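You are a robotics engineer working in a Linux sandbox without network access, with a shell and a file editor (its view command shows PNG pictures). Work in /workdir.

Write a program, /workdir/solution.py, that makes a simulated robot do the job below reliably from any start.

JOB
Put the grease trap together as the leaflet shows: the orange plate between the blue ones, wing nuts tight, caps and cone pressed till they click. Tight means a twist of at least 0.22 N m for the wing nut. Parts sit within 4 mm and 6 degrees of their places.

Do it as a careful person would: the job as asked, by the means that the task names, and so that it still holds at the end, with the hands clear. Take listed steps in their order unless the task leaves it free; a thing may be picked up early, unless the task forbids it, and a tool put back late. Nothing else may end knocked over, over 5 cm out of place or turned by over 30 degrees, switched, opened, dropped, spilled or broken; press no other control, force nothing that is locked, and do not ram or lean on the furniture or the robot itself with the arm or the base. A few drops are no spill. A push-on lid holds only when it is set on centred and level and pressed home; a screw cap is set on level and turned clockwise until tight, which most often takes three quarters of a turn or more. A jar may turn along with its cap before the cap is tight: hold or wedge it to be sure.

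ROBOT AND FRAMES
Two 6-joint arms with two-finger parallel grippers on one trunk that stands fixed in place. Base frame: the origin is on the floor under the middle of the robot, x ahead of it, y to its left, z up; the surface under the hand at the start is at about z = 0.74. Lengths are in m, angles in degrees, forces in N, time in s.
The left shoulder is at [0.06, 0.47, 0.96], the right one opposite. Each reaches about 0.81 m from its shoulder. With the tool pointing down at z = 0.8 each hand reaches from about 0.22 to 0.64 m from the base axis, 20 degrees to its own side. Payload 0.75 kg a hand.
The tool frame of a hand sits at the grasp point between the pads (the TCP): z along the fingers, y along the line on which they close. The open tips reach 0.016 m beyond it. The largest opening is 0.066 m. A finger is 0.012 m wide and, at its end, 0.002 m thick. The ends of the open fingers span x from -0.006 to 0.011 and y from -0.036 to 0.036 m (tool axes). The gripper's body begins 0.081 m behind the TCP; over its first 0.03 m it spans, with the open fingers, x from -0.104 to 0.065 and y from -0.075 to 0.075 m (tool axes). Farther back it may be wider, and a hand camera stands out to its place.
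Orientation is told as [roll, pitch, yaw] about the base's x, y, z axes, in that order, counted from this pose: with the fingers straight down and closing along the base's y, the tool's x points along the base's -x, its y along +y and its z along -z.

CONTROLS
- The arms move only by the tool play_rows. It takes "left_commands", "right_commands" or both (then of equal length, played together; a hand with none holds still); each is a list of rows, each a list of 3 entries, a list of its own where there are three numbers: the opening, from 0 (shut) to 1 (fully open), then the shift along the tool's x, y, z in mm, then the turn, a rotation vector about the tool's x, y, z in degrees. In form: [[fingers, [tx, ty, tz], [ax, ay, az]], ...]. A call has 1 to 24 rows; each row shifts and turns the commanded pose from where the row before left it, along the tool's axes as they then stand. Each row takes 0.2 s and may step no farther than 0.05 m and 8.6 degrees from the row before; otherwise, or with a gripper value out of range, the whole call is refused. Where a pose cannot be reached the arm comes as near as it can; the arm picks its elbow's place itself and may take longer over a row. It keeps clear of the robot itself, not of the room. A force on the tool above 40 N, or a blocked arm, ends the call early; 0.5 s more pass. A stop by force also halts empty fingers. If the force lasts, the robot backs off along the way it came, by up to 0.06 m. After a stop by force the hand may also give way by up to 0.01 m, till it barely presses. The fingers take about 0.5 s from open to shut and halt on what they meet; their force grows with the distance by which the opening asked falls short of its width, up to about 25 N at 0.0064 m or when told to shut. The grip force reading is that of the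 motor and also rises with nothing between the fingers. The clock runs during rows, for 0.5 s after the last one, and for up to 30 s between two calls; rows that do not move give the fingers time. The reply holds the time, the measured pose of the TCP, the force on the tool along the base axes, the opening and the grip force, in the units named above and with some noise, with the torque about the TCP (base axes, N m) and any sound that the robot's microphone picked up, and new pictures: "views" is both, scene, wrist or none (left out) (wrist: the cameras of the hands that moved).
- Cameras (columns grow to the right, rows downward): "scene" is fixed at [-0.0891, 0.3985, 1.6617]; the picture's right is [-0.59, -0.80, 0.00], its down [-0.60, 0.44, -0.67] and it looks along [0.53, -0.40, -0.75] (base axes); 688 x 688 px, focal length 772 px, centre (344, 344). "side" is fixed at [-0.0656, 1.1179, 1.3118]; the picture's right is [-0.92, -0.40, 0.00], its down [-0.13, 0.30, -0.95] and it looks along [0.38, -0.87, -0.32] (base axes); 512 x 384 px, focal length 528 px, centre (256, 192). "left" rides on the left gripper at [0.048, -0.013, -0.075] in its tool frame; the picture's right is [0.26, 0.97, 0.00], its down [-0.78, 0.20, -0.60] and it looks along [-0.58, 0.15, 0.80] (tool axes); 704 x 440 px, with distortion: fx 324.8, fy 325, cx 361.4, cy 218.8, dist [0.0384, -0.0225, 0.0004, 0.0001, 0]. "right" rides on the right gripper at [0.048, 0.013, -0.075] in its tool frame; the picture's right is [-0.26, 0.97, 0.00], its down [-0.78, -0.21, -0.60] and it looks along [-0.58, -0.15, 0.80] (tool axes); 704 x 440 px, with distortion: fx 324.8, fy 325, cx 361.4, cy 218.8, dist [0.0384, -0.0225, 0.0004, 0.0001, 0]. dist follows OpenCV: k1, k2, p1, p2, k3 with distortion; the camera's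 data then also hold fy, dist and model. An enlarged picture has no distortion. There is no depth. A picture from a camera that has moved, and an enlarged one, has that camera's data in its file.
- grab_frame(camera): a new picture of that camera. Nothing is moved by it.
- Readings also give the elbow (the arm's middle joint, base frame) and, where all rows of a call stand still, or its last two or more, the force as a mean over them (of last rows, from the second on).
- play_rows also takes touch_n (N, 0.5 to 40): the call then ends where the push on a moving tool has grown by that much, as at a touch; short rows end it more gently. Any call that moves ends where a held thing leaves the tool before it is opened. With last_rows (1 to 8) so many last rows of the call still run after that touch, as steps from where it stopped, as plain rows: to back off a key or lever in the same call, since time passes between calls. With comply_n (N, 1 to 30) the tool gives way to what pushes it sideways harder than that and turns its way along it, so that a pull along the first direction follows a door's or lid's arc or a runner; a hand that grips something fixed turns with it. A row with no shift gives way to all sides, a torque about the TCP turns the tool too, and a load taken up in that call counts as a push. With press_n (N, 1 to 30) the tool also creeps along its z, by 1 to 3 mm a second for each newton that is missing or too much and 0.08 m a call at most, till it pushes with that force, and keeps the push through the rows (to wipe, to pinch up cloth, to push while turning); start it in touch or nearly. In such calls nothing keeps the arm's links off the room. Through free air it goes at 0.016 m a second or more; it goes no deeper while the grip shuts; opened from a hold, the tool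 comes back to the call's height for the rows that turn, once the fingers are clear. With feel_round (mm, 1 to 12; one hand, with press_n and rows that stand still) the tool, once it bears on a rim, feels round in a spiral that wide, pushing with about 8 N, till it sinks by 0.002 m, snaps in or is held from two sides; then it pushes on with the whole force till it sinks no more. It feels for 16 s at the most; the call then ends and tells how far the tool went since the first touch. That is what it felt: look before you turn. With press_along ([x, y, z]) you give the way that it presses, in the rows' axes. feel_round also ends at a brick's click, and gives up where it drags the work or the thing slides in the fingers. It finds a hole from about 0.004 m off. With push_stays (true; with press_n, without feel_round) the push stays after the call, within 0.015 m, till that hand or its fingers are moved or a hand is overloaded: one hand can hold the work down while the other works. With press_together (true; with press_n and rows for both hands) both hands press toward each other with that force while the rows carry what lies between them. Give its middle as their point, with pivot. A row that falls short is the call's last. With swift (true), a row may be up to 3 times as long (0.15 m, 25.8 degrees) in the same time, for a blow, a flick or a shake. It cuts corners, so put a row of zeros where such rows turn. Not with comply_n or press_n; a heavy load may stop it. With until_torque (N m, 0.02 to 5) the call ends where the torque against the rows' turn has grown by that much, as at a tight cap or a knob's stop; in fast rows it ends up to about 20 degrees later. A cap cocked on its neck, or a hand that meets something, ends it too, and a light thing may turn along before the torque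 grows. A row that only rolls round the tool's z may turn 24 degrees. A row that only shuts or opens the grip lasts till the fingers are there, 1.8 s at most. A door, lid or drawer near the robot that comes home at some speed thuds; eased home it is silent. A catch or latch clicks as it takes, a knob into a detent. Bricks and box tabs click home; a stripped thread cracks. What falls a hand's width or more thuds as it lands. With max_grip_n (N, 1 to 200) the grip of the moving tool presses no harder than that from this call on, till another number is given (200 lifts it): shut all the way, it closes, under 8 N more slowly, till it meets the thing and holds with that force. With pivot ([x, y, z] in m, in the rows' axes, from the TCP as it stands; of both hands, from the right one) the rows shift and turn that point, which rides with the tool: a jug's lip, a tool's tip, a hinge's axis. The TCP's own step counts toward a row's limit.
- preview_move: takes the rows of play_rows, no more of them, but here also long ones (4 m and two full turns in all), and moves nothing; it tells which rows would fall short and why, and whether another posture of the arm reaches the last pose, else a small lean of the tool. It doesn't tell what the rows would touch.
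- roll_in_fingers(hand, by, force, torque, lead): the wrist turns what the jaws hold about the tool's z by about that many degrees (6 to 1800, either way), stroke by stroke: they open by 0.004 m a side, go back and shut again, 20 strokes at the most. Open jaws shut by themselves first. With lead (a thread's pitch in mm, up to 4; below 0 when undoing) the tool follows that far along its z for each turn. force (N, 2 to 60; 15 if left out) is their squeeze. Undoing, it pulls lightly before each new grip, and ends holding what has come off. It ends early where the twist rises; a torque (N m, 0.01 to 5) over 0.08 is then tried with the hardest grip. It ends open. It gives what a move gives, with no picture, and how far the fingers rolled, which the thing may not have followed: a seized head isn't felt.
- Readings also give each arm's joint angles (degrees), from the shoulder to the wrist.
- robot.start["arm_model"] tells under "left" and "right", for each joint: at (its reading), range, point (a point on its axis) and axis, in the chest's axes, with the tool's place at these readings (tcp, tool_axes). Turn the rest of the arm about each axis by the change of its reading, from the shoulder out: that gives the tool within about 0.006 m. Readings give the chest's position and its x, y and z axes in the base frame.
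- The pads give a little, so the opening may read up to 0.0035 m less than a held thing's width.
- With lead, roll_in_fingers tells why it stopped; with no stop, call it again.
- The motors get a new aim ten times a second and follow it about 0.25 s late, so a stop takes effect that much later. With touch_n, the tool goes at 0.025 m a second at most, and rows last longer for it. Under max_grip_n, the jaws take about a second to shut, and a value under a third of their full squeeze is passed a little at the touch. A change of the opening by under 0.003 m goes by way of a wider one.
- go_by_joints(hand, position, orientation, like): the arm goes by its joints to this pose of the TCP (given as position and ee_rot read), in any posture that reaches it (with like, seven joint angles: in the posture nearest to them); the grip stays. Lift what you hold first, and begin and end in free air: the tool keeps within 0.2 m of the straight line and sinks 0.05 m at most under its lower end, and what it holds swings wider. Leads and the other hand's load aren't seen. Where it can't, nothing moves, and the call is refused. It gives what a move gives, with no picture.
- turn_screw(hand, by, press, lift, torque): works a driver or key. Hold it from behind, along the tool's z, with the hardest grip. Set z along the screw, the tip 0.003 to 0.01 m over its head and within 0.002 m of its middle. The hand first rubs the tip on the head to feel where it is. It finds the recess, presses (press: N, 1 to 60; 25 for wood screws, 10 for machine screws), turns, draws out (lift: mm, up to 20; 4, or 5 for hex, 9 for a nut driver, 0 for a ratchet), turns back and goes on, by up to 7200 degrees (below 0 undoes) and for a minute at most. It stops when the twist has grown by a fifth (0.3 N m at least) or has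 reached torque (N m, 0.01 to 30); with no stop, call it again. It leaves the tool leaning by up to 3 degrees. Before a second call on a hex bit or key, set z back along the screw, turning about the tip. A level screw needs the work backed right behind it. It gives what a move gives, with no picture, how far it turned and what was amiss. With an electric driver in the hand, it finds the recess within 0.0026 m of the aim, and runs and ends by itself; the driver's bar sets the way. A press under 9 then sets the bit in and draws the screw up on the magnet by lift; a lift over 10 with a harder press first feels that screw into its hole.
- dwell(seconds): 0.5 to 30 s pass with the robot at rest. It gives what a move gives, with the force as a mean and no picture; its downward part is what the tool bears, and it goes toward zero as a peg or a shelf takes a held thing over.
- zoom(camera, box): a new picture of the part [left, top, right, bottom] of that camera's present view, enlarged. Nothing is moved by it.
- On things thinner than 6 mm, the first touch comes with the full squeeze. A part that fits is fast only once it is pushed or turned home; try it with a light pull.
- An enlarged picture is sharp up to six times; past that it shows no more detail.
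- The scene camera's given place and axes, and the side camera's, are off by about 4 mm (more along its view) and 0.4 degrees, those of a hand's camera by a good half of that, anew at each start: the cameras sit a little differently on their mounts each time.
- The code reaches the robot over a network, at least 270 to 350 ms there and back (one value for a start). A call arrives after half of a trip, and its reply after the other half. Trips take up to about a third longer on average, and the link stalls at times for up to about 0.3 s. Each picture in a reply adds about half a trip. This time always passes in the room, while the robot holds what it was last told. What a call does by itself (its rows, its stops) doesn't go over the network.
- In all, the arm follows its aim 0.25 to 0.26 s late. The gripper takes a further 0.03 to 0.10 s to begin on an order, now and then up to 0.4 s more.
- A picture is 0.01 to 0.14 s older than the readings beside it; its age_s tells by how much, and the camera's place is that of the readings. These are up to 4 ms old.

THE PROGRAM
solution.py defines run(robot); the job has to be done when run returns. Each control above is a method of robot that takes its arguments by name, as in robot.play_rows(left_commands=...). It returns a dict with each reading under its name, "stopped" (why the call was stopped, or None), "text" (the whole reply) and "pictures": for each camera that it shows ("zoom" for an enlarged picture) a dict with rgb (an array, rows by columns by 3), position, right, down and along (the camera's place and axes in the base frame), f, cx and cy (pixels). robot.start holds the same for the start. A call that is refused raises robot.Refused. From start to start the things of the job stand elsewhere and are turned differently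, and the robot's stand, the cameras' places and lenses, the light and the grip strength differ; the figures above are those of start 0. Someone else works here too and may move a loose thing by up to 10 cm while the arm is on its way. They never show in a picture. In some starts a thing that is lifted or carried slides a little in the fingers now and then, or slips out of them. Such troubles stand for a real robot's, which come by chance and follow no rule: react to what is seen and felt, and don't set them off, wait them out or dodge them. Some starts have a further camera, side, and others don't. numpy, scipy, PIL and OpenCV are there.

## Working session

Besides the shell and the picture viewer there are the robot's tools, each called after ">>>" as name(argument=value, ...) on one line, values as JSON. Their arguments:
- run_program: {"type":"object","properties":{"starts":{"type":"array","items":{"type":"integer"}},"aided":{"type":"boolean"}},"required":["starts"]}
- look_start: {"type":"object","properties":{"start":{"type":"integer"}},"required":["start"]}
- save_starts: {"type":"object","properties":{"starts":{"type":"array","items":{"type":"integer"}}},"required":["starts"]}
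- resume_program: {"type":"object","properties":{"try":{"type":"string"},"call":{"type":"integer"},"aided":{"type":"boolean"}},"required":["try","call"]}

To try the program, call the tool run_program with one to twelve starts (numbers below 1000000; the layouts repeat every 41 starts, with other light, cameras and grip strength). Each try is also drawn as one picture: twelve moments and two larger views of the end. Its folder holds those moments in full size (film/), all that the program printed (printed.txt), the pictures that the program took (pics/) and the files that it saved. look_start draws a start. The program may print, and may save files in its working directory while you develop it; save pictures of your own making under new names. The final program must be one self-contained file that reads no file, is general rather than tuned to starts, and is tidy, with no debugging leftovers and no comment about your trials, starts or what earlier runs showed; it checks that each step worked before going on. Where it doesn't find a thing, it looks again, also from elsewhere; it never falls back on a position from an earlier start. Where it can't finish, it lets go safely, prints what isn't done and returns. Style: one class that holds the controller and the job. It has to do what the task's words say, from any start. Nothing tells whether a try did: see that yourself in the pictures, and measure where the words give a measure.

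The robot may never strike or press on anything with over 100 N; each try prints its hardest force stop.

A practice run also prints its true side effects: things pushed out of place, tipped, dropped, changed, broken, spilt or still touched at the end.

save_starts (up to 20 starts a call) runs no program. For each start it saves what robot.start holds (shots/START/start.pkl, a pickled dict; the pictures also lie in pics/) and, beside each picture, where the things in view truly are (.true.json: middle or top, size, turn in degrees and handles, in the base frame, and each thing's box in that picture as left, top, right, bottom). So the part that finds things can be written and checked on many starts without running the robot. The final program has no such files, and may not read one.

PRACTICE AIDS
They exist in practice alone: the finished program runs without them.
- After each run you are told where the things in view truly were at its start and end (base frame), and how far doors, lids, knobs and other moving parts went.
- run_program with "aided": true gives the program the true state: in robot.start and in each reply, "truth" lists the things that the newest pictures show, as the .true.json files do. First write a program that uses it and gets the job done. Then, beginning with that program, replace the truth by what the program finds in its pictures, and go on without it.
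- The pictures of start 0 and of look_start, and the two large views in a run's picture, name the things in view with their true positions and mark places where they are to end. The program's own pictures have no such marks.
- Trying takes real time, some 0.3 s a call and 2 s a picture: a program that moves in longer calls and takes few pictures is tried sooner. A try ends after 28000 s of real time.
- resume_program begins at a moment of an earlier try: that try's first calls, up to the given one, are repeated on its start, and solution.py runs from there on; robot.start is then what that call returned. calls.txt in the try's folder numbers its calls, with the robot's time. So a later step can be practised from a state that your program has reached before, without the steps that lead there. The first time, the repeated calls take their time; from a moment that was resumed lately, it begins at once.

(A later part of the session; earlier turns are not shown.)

```bash
cd /workdir; cat src/f_plan.py
```

```text
# ---------------------------------------------------------------- grips and seats (mm)

PAD = np.array([0.0035, 0, 0.01])
TIPS = BLADE[4:]
GRIP_ERROR = spread([0.001, 0.0004, 0.001], [0.7, 2.0, 0.7])
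SLIDE, MISFIT = spread([0.003, 0.0005, 0.003], [1, 6, 1]), spread([0.003, 0.003, 0.005], 3)
JOLT, NUDGE = spread([0.002, 0.002, 0], [0, 0, 1]), spread([0.005, 0.005, 0], [0, 0, 4])
SEAT_ERROR = spread([0.0006, 0.0015, 0.0004], [0.3, 0.8, 0.5])
SET_ERROR = spread([0.003, 0.003, 0.00015], [0.1, 0.1, 3])
STROKE_ERROR, HUB_SLIP = spread([0, 0, 0.0006], [0, 0, 2]), spread([0.001, 0.001, 0.002], [0, 0, 20])
GAP_TO_TAKE, GAP_TO_LEAVE, SHALLOW_DROP = 0.007, 0.004, 0.045
TILTS = (0, 10, 20, 28, 35, 42, 49, -10, -20, -28, -35)
ROUND, ALONG_X, ALONG_Y = range(0, 360, 15), (0, 180), (90, 270)
IN_END, OUT_END = -1, 1


def grip_at(tips, azimuth, tilt, back=0):
    """The tool's pose for pads that close on a part's upright axis, or `back` of it, with the tips that low."""
    height = tips + 6.5 * math.cos(math.radians(tilt)) + 5.5 * abs(math.sin(math.radians(tilt)))
    return frame(rz(azimuth) @ [-back, 0, height] / 1000, attitude(azimuth, tilt)) @ frame(-PAD)


def grips(width, tips, azimuths, back=0, cost=0.0, alike=True, deep=0, span=0):
    """Families of grips, one for each tilt; the part's symmetry makes the members of a family alike.

    The fingers go on by `deep` along their own length, past something as wide as `span`.
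    """
    return [Record(width=width / 1000, span=max(span, width) / 1000, cost=cost, shallow=False,
                   grips=[grip_at(tips, a, t, back * np.sign(t)) @ frame([0, 0, deep / 1000]) for a in group])
            for t in TILTS for group in ([azimuths] if alike else [[a] for a in azimuths])]


def pinches(width, height, azimuths, tilts, depth=8, span=0):
    """Families of grips for a part that lies, at this height of its axis and with the tips so deep beyond that."""
    def pinch(azimuth, tilt):
        back = 6.5 * abs(math.sin(math.radians(tilt))) + 5.5 * abs(math.cos(math.radians(tilt))) - depth
        return frame(rz(azimuth) @ [-back * np.sign(tilt), 0, height] / 1000, attitude(azimuth, tilt)) @ frame(-PAD)

    return [Record(width=width / 1000, span=max(span, width) / 1000, cost=1.0, shallow=depth < 0,
                   grips=[pinch(a, sense * t) for a in azimuths]) for t in tilts for sense in (1, -1)]


def squared_up(place, grip):
    """A part's place in the hand once the pads have centred and turned it."""
    place = twist(np.r_[0, 0, 0, np.cross(place[:3, :3] @ grip[:3, 1], [0, 1, 0])], PAD) @ place
    return shifted(place, [0, -apply(place @ grip, PAD)[1], 0])


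def kind(families, spare, rise, entry, gate, home=3, turns=(0,), press=(), clicks=False):
    """A part's grips, those for moving it only, the ways it may be stood and the forces (N) that feel it in.

    It is free `rise` over the bench and `entry` over its seat; `gate` over its seat it begins to engage,
    and under `home` it is in, but for the click if it has one.
    """
    return Record(families=families, spare=spare, turns=turns, press=press, clicks=clicks,
                  rise=rise / 1000, entry=entry / 1000, gate=gate / 1000, home=home / 1000)


def cap_kind(width, entry, gate):
    return kind(grips(width, 3.5, ROUND), pinches(width, 6, ROUND, (90, 132, 138)), 35, entry, gate, 4.5,
                press=(9, 15), clicks=True)


PLATE = kind(grips(12, 88, ALONG_Y) + grips(12, 88, ALONG_Y, 11, 0.4) + grips(12, 94.5, ALONG_Y, 11, 1.0)
             + pinches(42, 96, ALONG_X, (54, 48, 42), -4),
             pinches(42, 96, ALONG_X, (90, 70), -4), 60, 122, 109.3, turns=())
WING_PINCHES = [family for turn in (-15, 0, 15)
                for family in pinches(41.6, 17, np.add(ALONG_Y, turn), (45, 90), 6.5, 46)]
KINDS = {"baffle": PLATE, "weir": PLATE, "cap": cap_kind(40.8, 50, 12), "vent": cap_kind(35.6, 28, 11.5),
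         "basket": kind(grips(12.4, 45, ALONG_X) + grips(12.4, 53, ALONG_X, cost=0.7), [],
                        30, 87, 74.8, turns=range(0, 180, 30)),
         "pipe": kind(grips(35, 63, ROUND, deep=12, span=39.2) + grips(31, 74, ROUND, cost=3.0, span=36),
                      pinches(31, 50, ROUND, (45, 90)) + pinches(31, 16, ROUND, (135,)),
                      30, 122, 21.3, press=(9, 15)),
         "lid": kind(grips(16, 10, ALONG_X, alike=False), [], 30, 32, 18.8, turns=range(0, 360, 30)),
         "nut": kind(grips(19, 2.5, ALONG_X),
                     grips(41.6, 9, ALONG_Y, cost=1.5) + pinches(19, 1, ALONG_Y, (135, 150), 5) + WING_PINCHES,
                     35, 28, 14, 11.3, range(0, 180, 15), (5,)),
         "cone": kind(grips(51, 31, ROUND, span=52), pinches(52, 46, ROUND, (80,)) + pinches(31.8, 11, ROUND, (128,)),
                      30, 30, 16, 4.5, press=(9, 15), clicks=True)}
NUT_GRIP = grip_at(4.5, 0, 0) @ frame([0.002, 0, 0])
NUT_OPENING, NUT_HOVER, NUT_PITCH, SNUG, TIGHT = 0.044, 0.04, 0.00125, 0.165, 0.5
PUSHES = (6, 10, 14, 18, 22, 26)


def seat(host, x, z, end, turns=(0,), tilt=55):
    """A part's place on its host, the end of the tank whose hand fits it, and how far that hand may lean."""
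    return Record(host=host, end=end, tilt=tilt, places=[frame([x / 1000, 0, z / 1000], rz(turn)) for turn in turns])


SEATS = {"basket": seat("tank", INLET, LEDGE, IN_END),
         "baffle in": seat("tank", SLOTS["baffle in"], FLOOR, IN_END),
         "baffle out": seat("tank", SLOTS["baffle out"], FLOOR, IN_END),
         "weir": seat("tank", SLOTS["weir"], FLOOR, IN_END),
         "pipe": seat("tank", SOCKET, FLOOR, OUT_END),
         "cap": seat("pipe", 0, 73, OUT_END),
         "lid": seat("tank", 0, RIM, OUT_END),
         "nut in": seat("tank", -STUD, RIM + LID, IN_END, range(0, 180, 15), tilt=5),
         "nut out": seat("tank", STUD, RIM + LID, OUT_END, range(0, 180, 15), tilt=5),
         "cone": seat("lid", INLET, LID, OUT_END),
         "vent": seat("lid", SOCKET, LID, OUT_END)}


def kind_of(name):
    return KINDS[sort_of(name)]


def hand_at(end, tank):
    return "left" if tank[1, 0] * end > 0 else "right"


def seats_of(name, layout):
    return [layout[SEATS[name].host] @ place for place in SEATS[name].places]


def built_up_to(name, layout):
    """The layout with all that precedes this part exactly in its seat; what is there already keeps its heading."""
    layout = dict(layout)
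    for earlier in list(SEATS)[:list(SEATS).index(name)]:
        place = seats_of(earlier, layout)[0]
        offset = inv(place) @ layout.get(earlier, place)
        layout[earlier] = place @ frame(axes=rz(heading(offset))) if distance(offset, UPRIGHT) < 0.01 else place
    return layout


def without(layout, *names):
    return {name: pose for name, pose in layout.items() if name not in names}


# ---------------------------------------------------------------- room for the arms

FAR, STAND_FRONT, STAND_TOP, OVER_ALL = 0.03, 0.175, 0.85, 0.99
SURE_COST, MOST_COST = 8.0, 11.0


@lru_cache(None)
def hand_cloud(hand, millimetres):
    """Points on a hand with this opening, and the margin that each is to keep."""
    pieces = finger_pieces(millimetres / 1000) + body_pieces(hand)
    points = np.vstack([surface(piece, ConvexHull(piece).simplices, 0.005 if k < 2 else 0.012)
                        for k, piece in enumerate(pieces)])
    return points, np.clip(0.0027 - 0.04 * points[:, 2], 0.002, 0.008)


def gap_to(layout, points, margins, gap=FAR):
    """By how much points clear the things, beyond their margins."""
    margins = np.broadcast_to(margins, len(points))
    low, high = points.min(0) - FAR, points.max(0) + FAR
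    for name, pose in layout.items():
        shape = shape_of(name)
        if np.linalg.norm(pose[:3, 3] - np.clip(pose[:3, 3], low, high)) > math.hypot(shape.radius, shape.high[2]):
            continue
        local = apply(inv(pose), points)
        near = np.flatnonzero(np.abs(local - np.clip(local, shape.low, shape.high)).max(1) - margins < gap)
        if len(near):
            gap = min(gap, np.min(shape.tree.query(local[near], distance_upper_bound=FAR)[0] - margins[near]))
    return gap


def clearance(layout, hand, tool, opening, load=()):
    """The gap that a hand, its forearm and the points that it carries leave to the bench, stand and things."""
    points, margins = hand_cloud(hand, round(opening * 1000))
    points, margins = apply(tool, np.vstack([points, *load])), np.r_[margins, [0.002] * sum(map(len, load))]
    gap = min(FAR, np.min(points[:, 2] - BENCH - margins) + 0.008,
              np.min(np.maximum(points[:, 0] - STAND_FRONT, points[:, 2] - STAND_TOP) - margins))
    if np.min(points[:, 2] - BENCH - margins) < -0.0005:
        return -FAR
    arm = chain(hand, joints_for(hand, tool))
    forearm = np.linspace(arm.points[2], arm.points[4], 16) - [0, 0, 0.04]
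    return gap_to(layout, forearm, 0.0, gap_to(layout, points, margins, gap))


def strain(hand, tool):
    """How awkward a pose is for the arm; infinite where it can't take it."""
    reach = np.linalg.norm(wrist_of(hand, tool))
    if reach > REACH or tool[2, 2] > -0.55:
        return math.inf
    q = joints_for(hand, tool)
    slack = travel_left(q)
    if slack < 0:
        return math.inf
    return ((max(reach - 0.55, 0) / 0.04) ** 2 + (max(15 - slack, 0) / 15) ** 2 + (q[3] / 70) ** 2
            + 0.3 * (q[5] / 100) ** 2 + (max(35 - q[4], 0) / 20) ** 2 + 3 * (1 + tool[2, 2]))


def crowding(gap):
    return 1.5 * max(1 - gap / 0.008, 0) ** 2 if gap > 0 else math.inf


def wide_for(width):
    return min(width + 2 * GAP_TO_TAKE, WIDEST)


def best_grip(layout, hand, poses, grips, opening, rise, limit):
    """The best way to have a part at one of these poses in one of these grips, if it costs under the limit."""
    best, options = None, []
    for pose in poses:
        for grip in grips:
            tool = pose @ grip
            cost = strain(hand, lifted(tool, rise))
            if cost < limit:
                options.append(Record(cost=max(cost, strain(hand, tool)), tool=tool, grip=grip))
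    for option in sorted(options, key=lambda o: o.cost):
        if option.cost >= limit:
            break
        cost = option.cost + crowding(clearance(layout, hand, option.tool, opening))
        if cost < limit and all(clearance(layout, hand, drawn_in(hand, lifted(option.tool, up)), opening) > 0
                                for up in (0.036, 0.018, 0.055, 0.075, 0.009, 0.027)):
            best, limit, option.cost = option, cost, cost
    return best


def plan_transfer(layout, name, hand, goals, seated=False, enough=0.5):
    """One grip in which the hand can both take the part and set it down at one of the goals, or None.

    The search ends at a plan that costs less than `enough`.
    """
    part, rest, best, limit = kind_of(name), without(layout, name), None, MOST_COST
    for family in part.families if seated else part.families + part.spare:
        if best and best.cost < enough:
            break
        if seated and -family.grips[0][2, 2] < math.cos(math.radians(SEATS[name].tilt)):
            continue
        if family.shallow and lean_of(layout[name]) < 30:
            continue
        wide = wide_for(family.span)
        take = best_grip(rest, hand, [layout[name]], family.grips, wide, part.rise, limit - family.cost)
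        drop = SHALLOW_DROP if seated and family.shallow else 0.0
        put = take and best_grip(rest, hand, [lifted(goal, drop) for goal in goals], family.grips,
                                 family.span + 2 * GAP_TO_LEAVE, part.entry - drop if seated else part.rise,
                                 limit - family.cost - take.cost)
        if put and clearance({name: layout[name]}, hand, take.tool, wide) > 0:
            limit = family.cost + take.cost + put.cost
            best = Record(name=name, hand=hand, grip=take.grip, family=family, cost=limit, failures=0, drop=drop,
                          origin=layout[name], goal=lifted(put.tool @ inv(take.grip), -drop), place=None)
    return best


def hands_for(name, tank):
    """Both hands, first the one that is meant to fit the part."""
    hand = hand_at(SEATS[name].end, tank)
    return hand, OTHER[hand]


def plan_fitting(layout, name, enough=0.5):
    """The way to fit a part from where it lies; the other hand comes in where the first one has to strain."""
    best = None
    for hand in hands_for(name, layout["tank"]):
        if best is None or best.cost > max(enough, SURE_COST / 2):
            plan = plan_transfer(layout, name, hand, seats_of(name, layout), True, enough)
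            best = plan if plan and (best is None or plan.cost < best.cost - 1) else best
    if best:
        best.place = inv(layout[SEATS[name].host]) @ best.goal
    return best


def can_fit(layout, name):
    """Whether the part can be fitted from where it lies, once its turn has come."""
    plan = plan_fitting(built_up_to(name, layout), name, SURE_COST)
    return plan is not None and plan.cost < SURE_COST


def can_take(layout, name, hand):
    return plan_transfer(layout, name, hand, [lifted(layout[name], 0.001)], enough=MOST_COST) is not None


def stretch(hand, A, B):
    """Poses from A to B by the joints, with the tool's lean going evenly from the one to the other."""
    qa, qb, poses = joints_for(hand, A), joints_for(hand, B), []
    count = int(max(distance(A, B) / 0.02, np.abs(qb - qa).max() / 4, abs(qb[0] - qa[0]) / 2.5)) + 1
    for share in np.arange(1, count + 1) / count:
        arm = chain(hand, qa + share * (qb - qa))
        up = arm.tool[:3, :3] @ (A[2, :3] + share * (B[2, :3] - A[2, :3]))
        poses.append(twist(np.r_[0, 0, 0, np.cross(up / np.linalg.norm(up), [0, 0, 1])], arm.points[4]) @ arm.tool)
    q = np.array([qa] + [joints_for(hand, pose) for pose in poses])
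    if np.abs(np.diff(q, axis=0)).max() > 9 or min(map(travel_left, q[1:-1]), default=0) < -2:
        return [chain(hand, qa + (qb - qa) * (k + 1) / count).tool for k in range(count)]
    return poses


def ascent(hand, pose, gap_at):
    """Poses that rise from this one as far as the arm can, edging away from what comes near."""
    poses = [pose]
    while poses[-1][2, 3] < 1.14:
        steps = [drawn_in(hand, shifted(poses[-1], [*aside, 0.015]), REACH)
                 for aside in product((0, -0.006, 0.006), repeat=2)]
        step = steps[0] if gap_at(steps[0]) > min(gap_at(poses[-1]) + 0.002, 0.018) else max(steps, key=gap_at)
        if travel_left(joints_for(hand, step)) < -3:
            break
        poses.append(step)
    return poses


def inset(area, spots):
    """How far spots lie inside an area."""
    return np.minimum(spots[..., :2] - area[0], area[1] - spots[..., :2]).min(-1)


def plan_route(layout, hand, start, goal, opening, load, lowest, bench):
    """Legs of poses that lead from start to goal, as low as leaves room and with a load over the bench, or None."""
    def gap_at(pose):
        return clearance(layout, hand, pose, opening, load)

    def roomy(pose, room):
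        if load and room:
            if inset(bench, pose[:3, 3]) < min(4 * room, *(inset(bench, end[:3, 3]) - 0.01 for end, _ in ends)):
                return False
        return gap_at(pose) >= min(room, *(gap - 0.003 + 0.15 * distance(pose, end) for end, gap in ends))

    ends = [(pose, gap_at(pose)) for pose in (start, goal)]
    ascents = [ascent(hand, pose, gap_at) for pose in (start, goal)]
    for room, reaches in ((0.018, (1, 0.54, 0.49, 0.44) if load else (1, 0.5)), (0.008, (1, 0.42)), (0, (1,))):
        for height, reach in product(np.arange(max(min(start[2, 3], goal[2, 3]), lowest), 1.16, 0.03), reaches):
            up, down = ([poses[0]] + [pose for pose in poses[1:] if pose[2, 3] < height + 0.005] for poses in ascents)
            stops = [up[-1], drawn_in(hand, up[-1], reach), drawn_in(hand, down[-1], reach), down[-1]]
            across = [[A, *stretch(hand, A, B)] for A, B in zip(stops, stops[1:]) if not np.allclose(A, B)]
            legs = [up, *across, down[::-1]]
            poses = [pose for leg in legs for pose in leg[1:]]
            if all(travel_left(joints_for(hand, pose)) > -5 for pose in stops[1:3]) and \
                    all(roomy(pose, room) for pose in poses[::3] + poses[1::3] + poses[2::3]):
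                return [leg for leg in legs if len(leg) > 1]
    return None


def out_of_view(hand, view):
    """A pose high at the arm's own side in which it hides least of the bench."""
    bench = np.mgrid[0.3:0.75:0.02, -0.7:0.6:0.02, 0.77:0.8].reshape(3, -1).T
    column, row = np.rint(project(view, bench)).astype(int).T
    shown = (column >= 0) & (row >= 0) & (column < view.size[0]) & (row < view.size[1])
    weight = np.exp(-0.5 * (bench[shown, 1] / 0.35) ** 2)

    def hidden(tool):
        trial = Record(**vars(view) | {"blind": np.zeros_like(view.blind)})
        blot(trial, [apply(tool, piece) for piece in finger_pieces(WIDEST) + body_pieces(hand)]
             + link_pieces(chain(hand, joints_for(hand, tool))), 3)
        return trial.blind[row[shown], column[shown]] @ weight + 3 * abs(joints_for(hand, tool)[0]) / 90

    poses = [frame(SHOULDER[hand] + rz(turn) @ [reach, 0, up], attitude(turn))
             for turn in SIDE[hand] * np.arange(20, 131, 15) for reach in (0.2, 0.27, 0.34) for up in (0.0, 0.06)]
    return min((pose for pose in poses if abs(pose[1, 3]) < 0.75 and strain(hand, pose) < 3), key=hidden)


# ---------------------------------------------------------------- bringing the work within reach

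STATION, WALL = np.array([0.385, 0.02]), 0.0026
RACKED, NUTS = ("baffle in", "baffle out", "weir"), ("nut in", "nut out")


def plan_hold(layout, hand, way):
    """A pinch on the tank's near wall that the hand can keep all along the way, on its own half."""
    end, near = SIDE[hand] * np.sign(way[0][1, 0]), -np.sign(way[0][0, 1])
    holds = [shifted(grip_at(103, azimuth, tilt), [end * x, near * 0.0736, 0])
             for x in (0.08, 0.088, 0.096) for azimuth in ALONG_X for tilt in (*TILTS, 54)]
    options = [(max(strain(hand, lifted(pose @ grip, 0.025)) for pose in way[::len(way) - 1]), grip) for grip in holds
               if np.min(apply(grip, hand_cloud(hand, 17)[0])[:, 0] * end) > 0.012]
    best, limit = None, 8.0
    for cost, grip in sorted(options, key=lambda o: o[0]):
        if cost < limit:
            cost += crowding(min(clearance(layout | {"tank": pose}, hand, pose @ grip, wide_for(WALL)) for pose in way))
        if cost < limit:
            best, limit = grip, cost
    return best


def tank_way(start, station, lag):
    """Evenly spaced poses from start to station; the greater the lag, the later the tank goes sideways."""
    shares = np.linspace(0, 1, 60)
    poses = [shifted(blend(start, station, s), [0, (s ** lag - s) * (station[1, 3] - start[1, 3]), 0]) for s in shares]
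    run = np.cumsum([0] + [distance(A, B) + 1e-6 for A, B in zip(poses, poses[1:])])
    return [poses[k] for k in np.searchsorted(run, np.linspace(0, run[-1], 9))]


def plan_haul(layout, bench):
    """A way for the tank to where both arms can do their share, the pinches for it and the room that it takes."""
    start, tank = layout["tank"], SHAPES["tank"].cloud
    fixed = {name: pose for name, pose in layout.items() if name in ("rack", "lid", *RACKED)}
    for room, edge in ((0.014, 0.08), (0.008, 0.065), (0.0, 0.05)):
        spots = area_grid(np.array([[max(bench[0, 0] + edge, 0.29), -0.085], [0.47, 0.12]]), 0.015)
        for at in sorted(spots, key=lambda at: np.linalg.norm((at[:2] - STATION) * [1, 1.5])):
            station = frame(at, rz(90 * np.sign(start[1, 0])))
            if gap_to(fixed, apply(station, tank), room) < 0:
                continue
            if not all(can_fit(fixed | {"tank": station}, name) for name in RACKED if name in fixed):
                continue
            for way in (tank_way(start, station, lag) for lag in (1, 2, 4, 10, 0.4)):
                swept = np.vstack([apply(pose, tank) for pose in way[2:]])
                holds = gap_to(fixed, swept, room) >= 0 and {hand: plan_hold(fixed, hand, way[::2]) for hand in HANDS}
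                if holds and all(hold is not None for hold in holds.values()):
                    hands = [apply(pose @ holds[hand], hand_cloud(hand, 17)[0][::3]) for hand in HANDS for pose in way]
                    shade = apply(station, tank * [1, 1, 0] + [0, 0, 0.015])
                    return Record(way=way, holds=holds, swept=np.vstack([swept, shade, *hands]))
    return None


def free_spots(layout, name, bench, keep_off, wish, rest=UPRIGHT):
    """Lists of poses on the bench that leave a part room, spot by spot, the most wished for first."""
    cloud, turns = apply(rest, shape_of(name).cloud), kind_of(name).turns if rest is UPRIGHT else range(0, 360, 30)
    if not turns:
        return
    points = np.vstack([apply(pose, shape_of(other).cloud) for other, pose in without(layout, name).items()] + keep_off)
    taken = cKDTree(points[points[:, 2] < BENCH + 0.125, :2])
    spots = area_grid(bench, 0.02)[:, :2]
    spots = spots[taken.query(spots)[0] > 0.04]
    outline = np.vstack([cloud[ConvexHull(cloud[:, :2]).vertices[::2]], cloud[::len(cloud) // 25 + 1]])
    room = np.zeros((len(spots), len(turns)))
    for k, turn in enumerate(turns):
        covered = spots[:, None] + (outline @ rz(turn).T)[:, :2]
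        inside = ((covered > bench[0] + 0.02) & (covered < bench[1] - 0.02)).all((1, 2))
        room[inside, k] = np.minimum(taken.query(covered[inside], distance_upper_bound=0.09)[0].min(1), 0.09)
    cost = wish(spots) + 2 * (1 - room.max(1) / 0.09) ** 2 + 2 * np.maximum(1 - inset(bench, spots) / 0.12, 0) ** 2
    chosen = []
    for k in np.argsort(cost):
        if room[k].max() > 0.025 and all(np.linalg.norm(spots[k] - at) > 0.035 for at in chosen):
            chosen.append(spots[k])
            yield [frame([*spots[k], BENCH], rz(turn)) @ rest for turn, own in zip(turns, room[k])
                   if own > max(0.025, room[k].max() - 0.02)]


def handy_for(hand, *poses):
    """A wish for spots within easy reach of a hand and near to these poses."""
    def wish(spots):
        reach = np.linalg.norm(spots - SHOULDER[hand][:2], axis=1)
        way = sum(np.linalg.norm(spots - pose[:2, 3], axis=1) for pose in poses)
        return (np.maximum(np.abs(reach - 0.42) - 0.09, 0) / 0.06) ** 2 + 2 * way

    return wish


def between_hands(spots):
    return 15 * np.max([np.linalg.norm(spots - SHOULDER[hand][:2], axis=1) for hand in HANDS], 0)


def plan_staging(layout, name, bench, later, keep_off, anywhere=False):
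    """The next move that brings a part to a spot from which it can be fitted in the `later` layout.

    Failing that, it goes to where the other hand can take it over; one that lies is laid so that it can be
    righted. One that may go `anywhere` is at least got out of the way.
    """
    hands = hands_for(name, later["tank"])
    movers = [hand for hand in hands if can_take(layout, name, hand)]
    both = layout | {"tank later": later["tank"]}
    handy = {hand: handy_for(hand, layout[name], later["tank"]) for hand in hands}

    def moves(mover, wish, things=both, keep_off=keep_off):
        spots = islice(free_spots(things, name, bench, keep_off, wish), 12)
        return filter(None, (plan_transfer(layout, name, mover, goals) for goals in spots))

    def serves(plan):
        after = later | {name: plan.goal}
        near = [n for n in SEATS
                if n in after and distance(after[n], plan.goal) < 0.2 and after[n][2, 3] < BENCH + 0.01]
        return all(can_fit(after, n) or (n != name and not can_fit(later, n)) for n in near)

    def can_right(goal):
        stands = [frame([*goal[:2, 3], BENCH], rz(turn)) for turn in kind_of(name).turns]
        if not stands:
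            return can_fit(later | {name: goal}, name)
        return plan_transfer(layout | {name: goal}, name, hands[0], stands, enough=MOST_COST) is not None

    def options():
        for hand, mover in product(hands, movers):
            yield from filter(serves, moves(mover, handy[hand]))
        if movers == [hands[1]]:
            yield from (plan for plan in moves(hands[1], between_hands, layout, [])
                        if can_take(layout | {name: plan.goal}, name, hands[0]))
        for wish in (handy[hands[0]], between_hands) if lean_of(layout[name]) > 30 else ():
            spots = islice(free_spots(both, name, bench, keep_off, wish, tumbled(name)[0]), 8)
            for goals, mover in product(spots, movers):
                plans = filter(None, (plan_transfer(layout, name, mover, [goal], enough=3) for goal in goals))
                yield from (plan for plan in sorted(plans, key=lambda plan: plan.cost) if can_right(plan.goal))
        for hand, mover in product(hands, movers) if anywhere else ():
            yield from (plan for plan in moves(mover, handy[hand])
                        if can_take(later | {name: plan.goal}, name, mover))

    return next(options(), None)
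```

```bash
cd /workdir; cat src/e_vision.py; cat dev/devjob.py dev/sol_main.py
```

```text
# ---------------------------------------------------------------- pictures

SIGHT_ERROR, SHAPE_ERROR = spread(0.0002, 0.1), 0.00015


def view_of(picture):
    """A picture without distortion, as log colours, with its camera's pose and lens."""
    axes = np.column_stack([picture["right"], picture["down"], picture["along"]])
    rgb = np.ascontiguousarray(picture["rgb"])
    return Record(rgb=rgb, smooth=cv2.GaussianBlur(rgb.astype(np.float32), (0, 0), 0.8),
                  pose=frame(picture["position"], Rotation.from_matrix(axes).as_matrix()),
                  f=float(picture["f"]), centre=np.array([picture["cx"], picture["cy"]]) - 0.5,
                  size=np.array(rgb.shape[1::-1]), blind=np.zeros(rgb.shape[:2], np.uint8))


def project(view, points):
    back = inv(view.pose)
    local = back[:3, :3] @ np.reshape(points, (-1, 3)).T + back[:3, 3:]
    pixels = local[:2] * (view.f / np.maximum(local[2], 1e-3)) + view.centre[:, None]
    return pixels.T.reshape(*np.shape(points)[:-1], 2)


def blot(view, pieces, margin):
    """Marks as blind what lies behind convex pieces, given by their corners."""
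    cover = np.zeros_like(view.blind)
    for corners in pieces:
        depth = apply(inv(view.pose), corners)[:, 2] - 0.004
        i, j = np.nonzero((depth[:, None] > 0) & (depth <= 0))
        cuts = corners[i] + (corners[j] - corners[i]) * (depth[i] / (depth[i] - depth[j]))[:, None]
        if depth.max() > 0:
            pixels = np.clip(project(view, np.vstack([corners[depth > 0], cuts])), -3e4, 3e4)
            cv2.fillConvexPoly(cover, cv2.convexHull(np.rint(pixels).astype(np.int32)), 1)
    view.blind |= cv2.dilate(cover, np.ones((2 * margin + 1,) * 2, np.uint8))


def cast(view, bodies, pixels):
    """Depth, paint, normal and body of the first surface behind each pixel."""
    rays = np.c_[(pixels - view.centre) / view.f, np.ones(len(pixels))].astype(np.float32)
    hit = Record(depth=np.full(len(rays), np.inf), paint=np.full(len(rays), NOTHING),
                 normal=np.zeros((len(rays), 3)), body=np.full(len(rays), -1))
    for number, (shape, pose) in enumerate(bodies):
        T = inv(view.pose) @ pose
        points = apply(T, shape.points)
        near = np.arange(len(rays))
        if points[:, 2].min() > 0:
            flat = points[:, :2] / points[:, 2:]
            near = near[((rays[:, :2] >= flat.min(0)) & (rays[:, :2] <= flat.max(0))).all(1)]
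        if not len(near):
            continue
        corner = points[shape.faces]
        sides = np.cross(corner, np.roll(corner, -1, 1))
        volume = np.sum(sides[:, 0] * corner[:, 2], 1)
        front = np.flatnonzero(volume < 0)
        sides = sides[front]
        planes = sides.astype(np.float32)
        inside = rays[near] @ planes[:, 0].T <= 0
        inside &= rays[near] @ planes[:, 1].T <= 0
        i, j = np.nonzero(inside)
        i = near[i]
        third = np.sum(rays[i] * planes[j, 2], 1) <= 0
        i, j = i[third], j[third]
        depth = volume[front[j]] / np.minimum(np.sum(rays[i] * sides[j].sum(1), 1), -1e-15)
        order = np.argsort(-depth)
        order = order[depth[order] < hit.depth[i[order]]]
        i, face = i[order], front[j[order]]
        hit.depth[i], hit.paint[i], hit.body[i] = depth[order], shape.paints[face], number
        hit.normal[i] = shape.normals[face] @ T[:3, :3].T
    return hit


def contour(view, shape, pose, others=(), count=500):
    """Points on the edges of a shape that the view shows, with the paint on either side."""
    points = apply(pose, shape.points)
    eye = view.pose[:3, 3]
    normals = shape.normals @ pose[:3, :3].T
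    facing = np.sum(normals * (eye - points[shape.faces[:, 0]]), 1) > 0
    one, two = facing[shape.beside].T
    depth = (points - eye) @ view.pose[:3, 2]
    edges = np.flatnonzero(((one != two) | (one & shape.sharp)) & (depth[shape.ends].min(1) > 0.01))
    a, b = (project(view, points[shape.ends[edges, k]]) for k in (0, 1))
    length = np.linalg.norm(b - a, axis=1) + 1e-9
    shown = length * ((np.maximum(a, b) > 0) & (np.minimum(a, b) < view.size)).all(1)
    total = np.cumsum(shown)
    marks = np.arange(1.0, total[-1] if len(total) else 0, max(3.0, np.minimum(shown, 700).sum() / (2 * count)))
    k = np.searchsorted(total, marks)
    share = (total[k] - marks) / length[k]
    ends = shape.ends[edges[k]]
    share = share / depth[ends[:, 1]] / (share / depth[ends[:, 1]] + (1 - share) / depth[ends[:, 0]])
    at = points[ends[:, 0]] + share[:, None] * (points[ends[:, 1]] - points[ends[:, 0]])
    pixel, across = project(view, at), (b - a)[k, ::-1] * [1, -1] / length[k, None]
    within = np.flatnonzero(((pixel > 4) & (pixel < view.size - 5)).all(1))
    within = within[view.blind[tuple(pixel[within].astype(int).T[::-1])] == 0]
    at, pixel, across, ends, share = (v[within] for v in (at, pixel, across, ends, share))
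    hit = cast(view, [(shape, pose), *others], np.vstack([pixel - 0.6 * across, pixel + 0.6 * across]))
    n, own = len(at), (at - eye) @ view.pose[:3, 2]
    depth, paint, body = hit.depth.reshape(2, n), hit.paint.reshape(2, n), hit.body.reshape(2, n)
    slack = 0.0005 + 4 * own / view.f
    seen = (depth > own - slack).all(0) & (body == 0).any(0)
    flush = ((np.sum(hit.normal[:n] * hit.normal[n:], 1) > 0.9) & (paint[0] == paint[1])
             & (depth < own + 3 * slack).all(0))
    keep = seen & ~flush
    return Record(at=at[keep], pixel=pixel[keep], across=across[keep], paint=paint[:, keep],
                  ends=ends[keep], share=share[keep], noise=np.hypot(0.6, SHAPE_ERROR * view.f / own[keep]))


def colours(rgb):
    """Log brightness and two log colour ratios."""
    r, g, b = np.moveaxis(np.log(np.asarray(rgb, np.float32) + 12), -1, 0)
    return np.stack([np.log(np.sum(rgb, -1) / 3 + 12), (r - g) * 0.707, (r + g - 2 * b) * 0.408], -1)


def crossings(view, line, reach):
    """For each contour point, the offsets (px) and merits of the picture's edges that cross its normal."""
    steps = np.arange(-reach - 2, reach + 3, dtype=np.float32)
    along = line.across[:, ::-1] * [1, -1]
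    rgb = 0
    for side in (-2, 0, 2):
        grid = (line.pixel + side * along)[:, None] + steps[None, :, None] * line.across[:, None]
        rgb = rgb + cv2.remap(view.smooth, grid.astype(np.float32), None, cv2.INTER_LINEAR,
                              borderMode=cv2.BORDER_REPLICATE) / 3
    slope, level = rgb[:, 2:] - rgb[:, :-2], (rgb[:, 2:] + rgb[:, :-2]) / 2
    change = colours(level + slope / 2) - colours(level - slope / 2)
    expected = colours(PAINTS[line.paint[1]]) - colours(PAINTS[line.paint[0]])
    hue = np.linalg.norm(expected[:, 1:], axis=1)[:, None]
    tint = np.maximum(np.einsum("nlc,nc->nl", change[..., 1:], expected[:, 1:]) / (hue + 1e-6), 0)
    light = change[..., 0]
    grey = np.where(np.abs(expected[:, :1]) > 0.45, np.maximum(light * np.sign(expected[:, :1]), 0), np.abs(light))
    strength = np.where(hue > 0.25, tint + np.minimum(np.abs(light), 3 * tint), grey)
    steepness = np.linalg.norm(slope, axis=2)
    low, mid, high = steepness[:, :-2], steepness[:, 1:-1], steepness[:, 2:]
    merit = np.where((mid > low) & (mid >= high), strength[:, 1:-1], 0)
    grid = (line.pixel[:, None] + steps[None, 2:-2, None] * line.across[:, None]).astype(np.float32)
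    merit[cv2.remap(view.blind, grid, None, cv2.INTER_NEAREST) > 0] = 0
    offset = steps[2:-2] + np.clip((high - low) / (2 * (2 * mid - low - high) + 1e-9), -0.5, 0.5)
    merit = merit ** 2 / (merit ** 2 + np.where(hue > 0.25, 0.15, 0.07) ** 2)
    return offset, merit


def leverage(view, line, pivot):
    """Pixels that each contour point moves along its normal for a shift and turn about the pivot."""
    local = apply(inv(view.pose), line.at)
    pull = np.c_[line.across, -np.sum(line.across * local[:, :2], 1) / local[:, 2]] * view.f / local[:, 2:]
    pull = pull @ view.pose[:3, :3].T
    return np.c_[pull, np.cross(line.at - pivot, pull)]


def scatter_search(gain, merit, start, width):
    """The best of many trial steps, drawn ever closer round the leading ones."""
    random = np.random.default_rng(0)
    pick = np.linspace(0, len(gain) - 1, min(len(gain), 350)).astype(int)
    gain, reach = gain[pick], merit.shape[1] // 2
    trials = random.standard_normal((2500, len(start))) * width
    trials[0] = 0
    scale = max(np.sqrt(np.mean(np.sum(gain ** 2, 1))) * width, 1.0)
    shape = np.linalg.cholesky(np.linalg.inv(gain.T @ gain / len(gain) + np.eye(len(start)) * (scale / width) ** 2 / 9))
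    for blur in np.geomspace(max(scale / 5, 1.5), 1.2, 5):
        span = int(2.5 * blur)
        table = np.zeros((len(pick), 2 * (reach + span) + 3), np.float32)
        for k in range(-span, span + 1):
            part = table[:, 1 + span + k:1 + span + k + merit.shape[1]]
            np.maximum(part, merit[pick] * math.exp(-0.5 * (k / blur) ** 2), out=part)
        column = np.clip(np.rint(trials @ gain.T).astype(int) + reach + span + 1, 0, table.shape[1] - 1)
        score = table[np.arange(len(pick)), column].mean(1) - 0.004 * np.sum((start + trials) ** 2, 1)
        best = trials[np.argsort(-score)[:40]]
        scatter = random.standard_normal((1200, len(start))) @ shape.T * blur * 0.7
        trials = np.vstack([best, np.repeat(best, 30, 0) + scatter])
    return best[0]


def fit(views, shape, guess, root, others=(), pivot=None, rounds=3):
    """The pose near `guess` at which the shape's edges lie on those of the pictures.

    `root` is the root of the guess's covariance about the pivot. The result holds the pose, the share
    of edge points that found an edge (match), their number, and what the pictures tell (information).
    """
    pivot = guess[:3, 3] if pivot is None else pivot
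    root = root[:, np.abs(root).sum(0) > 0]
    z = np.zeros(root.shape[1])
    result = Record(pose=guess, match=0.0, count=0, information=np.zeros((6, 6)), step=np.zeros(6))
    for stage in range(rounds):
        pose = twist(root @ z, pivot) @ guess
        lines = [(v, contour(v, shape, pose, others)) for v in views]
        lines = [(v, line) for v, line in lines if len(line.at)]
        if sum(len(line.at) for _, line in lines) < 12:
            return result
        lever = np.vstack([leverage(v, line, pivot + root[:3] @ z) for v, line in lines])
        gain = lever @ root
        width = 1.0 if stage == 0 else 0.25
        search = stage < rounds - 1
        reach = int(np.clip(2.6 * width * np.sqrt(np.mean(np.sum(gain ** 2, 1))), 6, 110)) if search else 6
        offset, merit = (np.vstack(v) for v in zip(*[crossings(v, line, reach) for v, line in lines]))
        step = scatter_search(gain, merit, z, width) if search else np.zeros_like(z)
        rows, noise = np.arange(len(gain)), np.concatenate([line.noise for _, line in lines])
        for blur in (2.0, 1.6, 1.3, 1.1, 1.0, 1.0):
            miss = offset - (gain @ step)[:, None]
            vote = merit * np.exp(-0.5 * (miss / (2.1 * noise[:, None] * blur)) ** 2)
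            best = vote.argmax(1)
            weight = vote[rows, best] / (noise ** 2 * max(1.0, len(gain) / 100))
            normal = gain.T * weight @ gain + np.eye(len(z))
            step = step + np.linalg.solve(normal, gain.T @ (weight * miss[rows, best]) - (z + step))
        z = z + step
        result = Record(pose=twist(root @ z, pivot) @ guess, match=float(vote[rows, best].mean()), count=len(gain),
                        information=lever.T * weight @ lever, step=root @ z)
    return result

from lib import *
KNOWN=('stopped','text','clock','pictures','truth','taken','chest')
class Dev(V.GreaseTrapJob):
    def __init__(s,robot,state=None):
        s.f=open('log.txt','w',buffering=1); s.n=0; s.npic=0; s.t0=time.time(); s.truth=[]; s.im=None; s.clock=0
        if robot.start.get('clock',0)>0:
            here=np.r_[robot.start['left_position'],robot.start['right_position'],robot.start['left_joint angles'],robot.start['right_joint angles']] if 0 else np.r_[robot.start['left_position'],robot.start['right_position']]
            c=[(json.load(open(f)),f[:-5]+'.pkl') for f in sorted(glob.glob('/workdir/runs/*/cp_*.json'))][::-1]
            state=min(c,key=lambda x:round(np.abs(np.array(x[0]['at'])-here).sum()+abs(x[0]['clock']-robot.start['clock'])*.00002,4))[1]
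            s.way,s.hauled,s.plan=None,False,None; print('resuming',state)
        if state:
            s.robot=robot; s.__dict__.update(pickle.load(open(state,'rb'))); s.take_readings(robot.start) if 'left_position' in robot.start else None
        else: super().__init__(robot)
    def say(s,*a): print(f'[{s.n} t{s.clock:.0f} r{time.time()-s.t0:.0f}]',*a,file=s.f)
    def checkpoint(s,tag,**extra):
        s.flush(); s.call('dwell',seconds=.5)
        d={k:v for k,v in s.__dict__.items() if k not in('robot','f','t0','im') and k[0]!='_'}; d.update(extra)
        pickle.dump(d,open(f'cp_{s.n}_t{s.clock:.1f}_{tag.replace(" ","_")}.pkl','wb')); s.say('CHECKPOINT',tag)
        json.dump(dict(clock=s.clock,at=[float(v) for h in V.HANDS for v in s.arms[h].read[:3,3]]),open(f'cp_{s.n}_t{s.clock:.1f}_{tag.replace(" ","_")}.json','w'))
    def call(s,control,**a):
        s.n+=1
        r=super().call(control,**a); s.clock=r.get('clock',s.clock)
        if r.get('truth') and control in('zoom','grab_frame'): s.truth=r['truth']
        odd={k:v for k,v in r.items() if not k.startswith(('left_','right_','left joints','right joints')+KNOWN) and 'times' not in k}
        odd={k:v for k,v in odd.items() if 'joints allow' not in k and 'stops so far' not in k}
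        if odd or r['stopped']: s.say('  !!',control,r['stopped'],odd)
        return r
    def flush(s):
        if s.im is not None:
            cv2.imwrite(s.imname,s.im,[1,88]); s.im=None; v=s._view
            pickle.dump(dict(name=s.imname,png=cv2.imencode('.png',v.rgb)[1],blind=cv2.imencode('.png',v.blind)[1],f=v.f,centre=v.centre,pose=v.pose,layout=s._layout,fits=s._fits),open('views.pkl','ab'))
    def picture(s,camera,points=None):
        s.flush(); s.npic+=1; s.imname=f'v{s.npic:03d}_{camera}.jpg'
        v=super().picture(camera,points); s.im=v.rgb[:,:,::-1].copy()
        e=cv2.morphologyEx(v.blind,cv2.MORPH_GRADIENT,np.ones((2,2),np.uint8))>0; s.im[e]=(255,0,255)
        s.say('picture',s.imname); s._view=v; s._layout=s.layout(); s._fits={}; return v
    def measure(s,view,camera,name,slack=None):
        f=super().measure(view,camera,name,slack)
        if s.im is not None: view.pose=s.pose(camera+' camera'); s._layout=s.layout(); s._fits[name]=f.match
        if f.count>=12:
            t=''
            if name not in V.HANDS:
                P=s.pose(name); sh=V.shape_of(name); c=V.apply(P,(sh.low+sh.high)/2)
                c_=[x for x in s.truth if NAMES.get(x['name'])==name.split()[0]]
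                if c_:
                    x=min(c_,key=lambda x:np.linalg.norm(x['centre']-c)); t=f"| est-true {(c-x['centre'])*1000} yaw {V.wrap(V.heading(P)-x['yaw'],180):.0f} lean {V.lean_of(P):.1f}/{x['tilt']}"
                if s.im is not None:
                    view.pose=s.pose(camera+' camera'); draw(view,sh,P,[(V.shape_of(n),p) for n,p in V.without(s.layout(),name).items()],im=s.im,col=(0,255,255) if f.good else (0,0,255))
            s.say(f'   {name:10s} {"ok " if f.good else "BAD"} m{f.match:.2f} n{f.count} s{f.surprise:.0f} step {f.step[:3]*1000} {np.degrees(f.step[3:])}',t)
        return f
    def drive(s,paths,**k):
        super().drive(paths,**k)
        for h,p in paths.items():
            d=V.difference(s.tool(h),p[-1]); a=s.arms[h]
            s.say(f' drive {h[0]} {len(p):2d} to {p[-1][:3,3].round(3)} miss {d[:3]*1000} {np.degrees(d[3:]).round(1)} F {a.load[:3]} op {a.opening*1000:.1f}',k if k else '')
    def set_opening(s,o,*hands):
        super().set_opening(o,*hands); s.say(' opening',round(o*1000,1),[round(s.arms[h].opening*1000,1) for h in hands])
    def survey_by_truth(s):
        sys.path.insert(0,'/workdir/tmp'); import lays
        t=[x for x in s.robot.start['truth']]; best=min(range(41),key=lambda st:sum(min(np.linalg.norm(np.subtract(x['centre'],y['centre'])) for y in lays.D[st]) for x in t))
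        L=lays.layout(best)
        for n,T in L.items(): s.add(n,T,V.spread([.003,.003,.0003],[.05,.05,1.5]))
        s.lost=set()
        xt,yt=L['tank'][:2,3]; s.bench=np.array([[xt-.29,yt-.70],[xt+.12,yt+.70]])
    def confirm(s,view,camera,name,figure,guess):
        s.say('  confirm',name,camera,guess[:3,3].round(3),round(V.heading(guess)))
        r=super().confirm(view,camera,name,figure,guess); s.say('  ->',r); return r
    def report(s):
        t=[x for x in s.robot.start.get('truth',[])]+list(s.truth)
        for n,P in s.layout().items():
            sh=V.shape_of(n); c=V.apply(P,sh.middle); c_=[x for x in t if NAMES.get(x['name'])==n.split()[0]]
            x=min(c_,key=lambda x:np.linalg.norm(x['centre']-c)) if c_ else None
            s.say(f'REPORT {n:10s}',P[:3,3].round(3),round(V.heading(P)),'' if x is None else f"est-true {(c-x['centre'])*1000} yaw {V.wrap(V.heading(P)-x['yaw']):.0f}")
        s.say('bench',s.bench.round(3).tolist(),'expected',(s.pose('tank')[:2,3]+np.array([[-.29,-.7],[.075,.7]])).round(3).tolist())
    def set_down(s,p): s.say('SET DOWN',p.name,p.hand,p.goal[:3,3].round(3)); super().set_down(p)
    def press(s,h,f): super().press(h,f); s.say('PRESS',f,'height',round(s.height_of(s.plan)*1000,1),'clicked',s.clicked,s.arms[h].load)
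    def tighten(s,n): s.checkpoint('tighten '+n); s.say('TIGHTEN',n); super().tighten(n)
    def play(s,aims,rest=0,**o):
        r=super().play(aims,rest,**o)
        if 'until_torque' in o or rest==3 or (len(aims)==1 and len([*aims.values()][0])>3 and np.isscalar([*aims.values()][0][0])):
            for h in aims: a=s.arms[h]; s.say(f' stroke q6 {a.q[5]:.1f} twist {s.twist_of(h):.2f} T {a.load[3:]} F {a.load[:3]} op {a.opening*1000:.1f} at {s.tool(h)[:3,3]*1000}')
        return r
    def take(s,p): s.say('TAKE',p.name,p.hand,'tilt',round(180-V.lean_of(p.goal@p.grip)),f'cost {p.cost:.1f}'); super().take(p)
    def haul(s,p): s.checkpoint('haul'); s.say('HAUL',p.way[-1][:3,3]); super().haul(p)
    def insert(s,p): s.say('INSERT',p.name); super().insert(p); s.say('RESTS',round(s.height_of(p)*1000,1))
    def find_bench(s): b=super().find_bench(); s.say('FIND bench',(b-s.pose('tank')[:2,3]).round(3).tolist()); return b
    def find_lost(s): s.say('FIND',s.lost); super().find_lost()
    def advance(s):
        n=(len(s.seated),s.bench is None,s.hauled)
        try: super().advance()
        except V.Setback as e: s.say('SETBACK',e); s.checkpoint('setback'); raise
        if (len(s.seated),s.bench is None,s.hauled)!=n: s.checkpoint([m for m in V.SEATS if m in s.seated][-1] if s.seated else 'hauled' if s.hauled else 'surveyed')
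    def recover(s):
        s.say('RECOVER')
        try: super().recover()
        except V.Setback as e: s.say('SETBACK in recover',e); raise
import sys; sys.path.insert(0,'/workdir/dev')
from devjob import *
def run(robot):
    J=Dev(robot)
    try: J.run()
    finally: J.flush()
```

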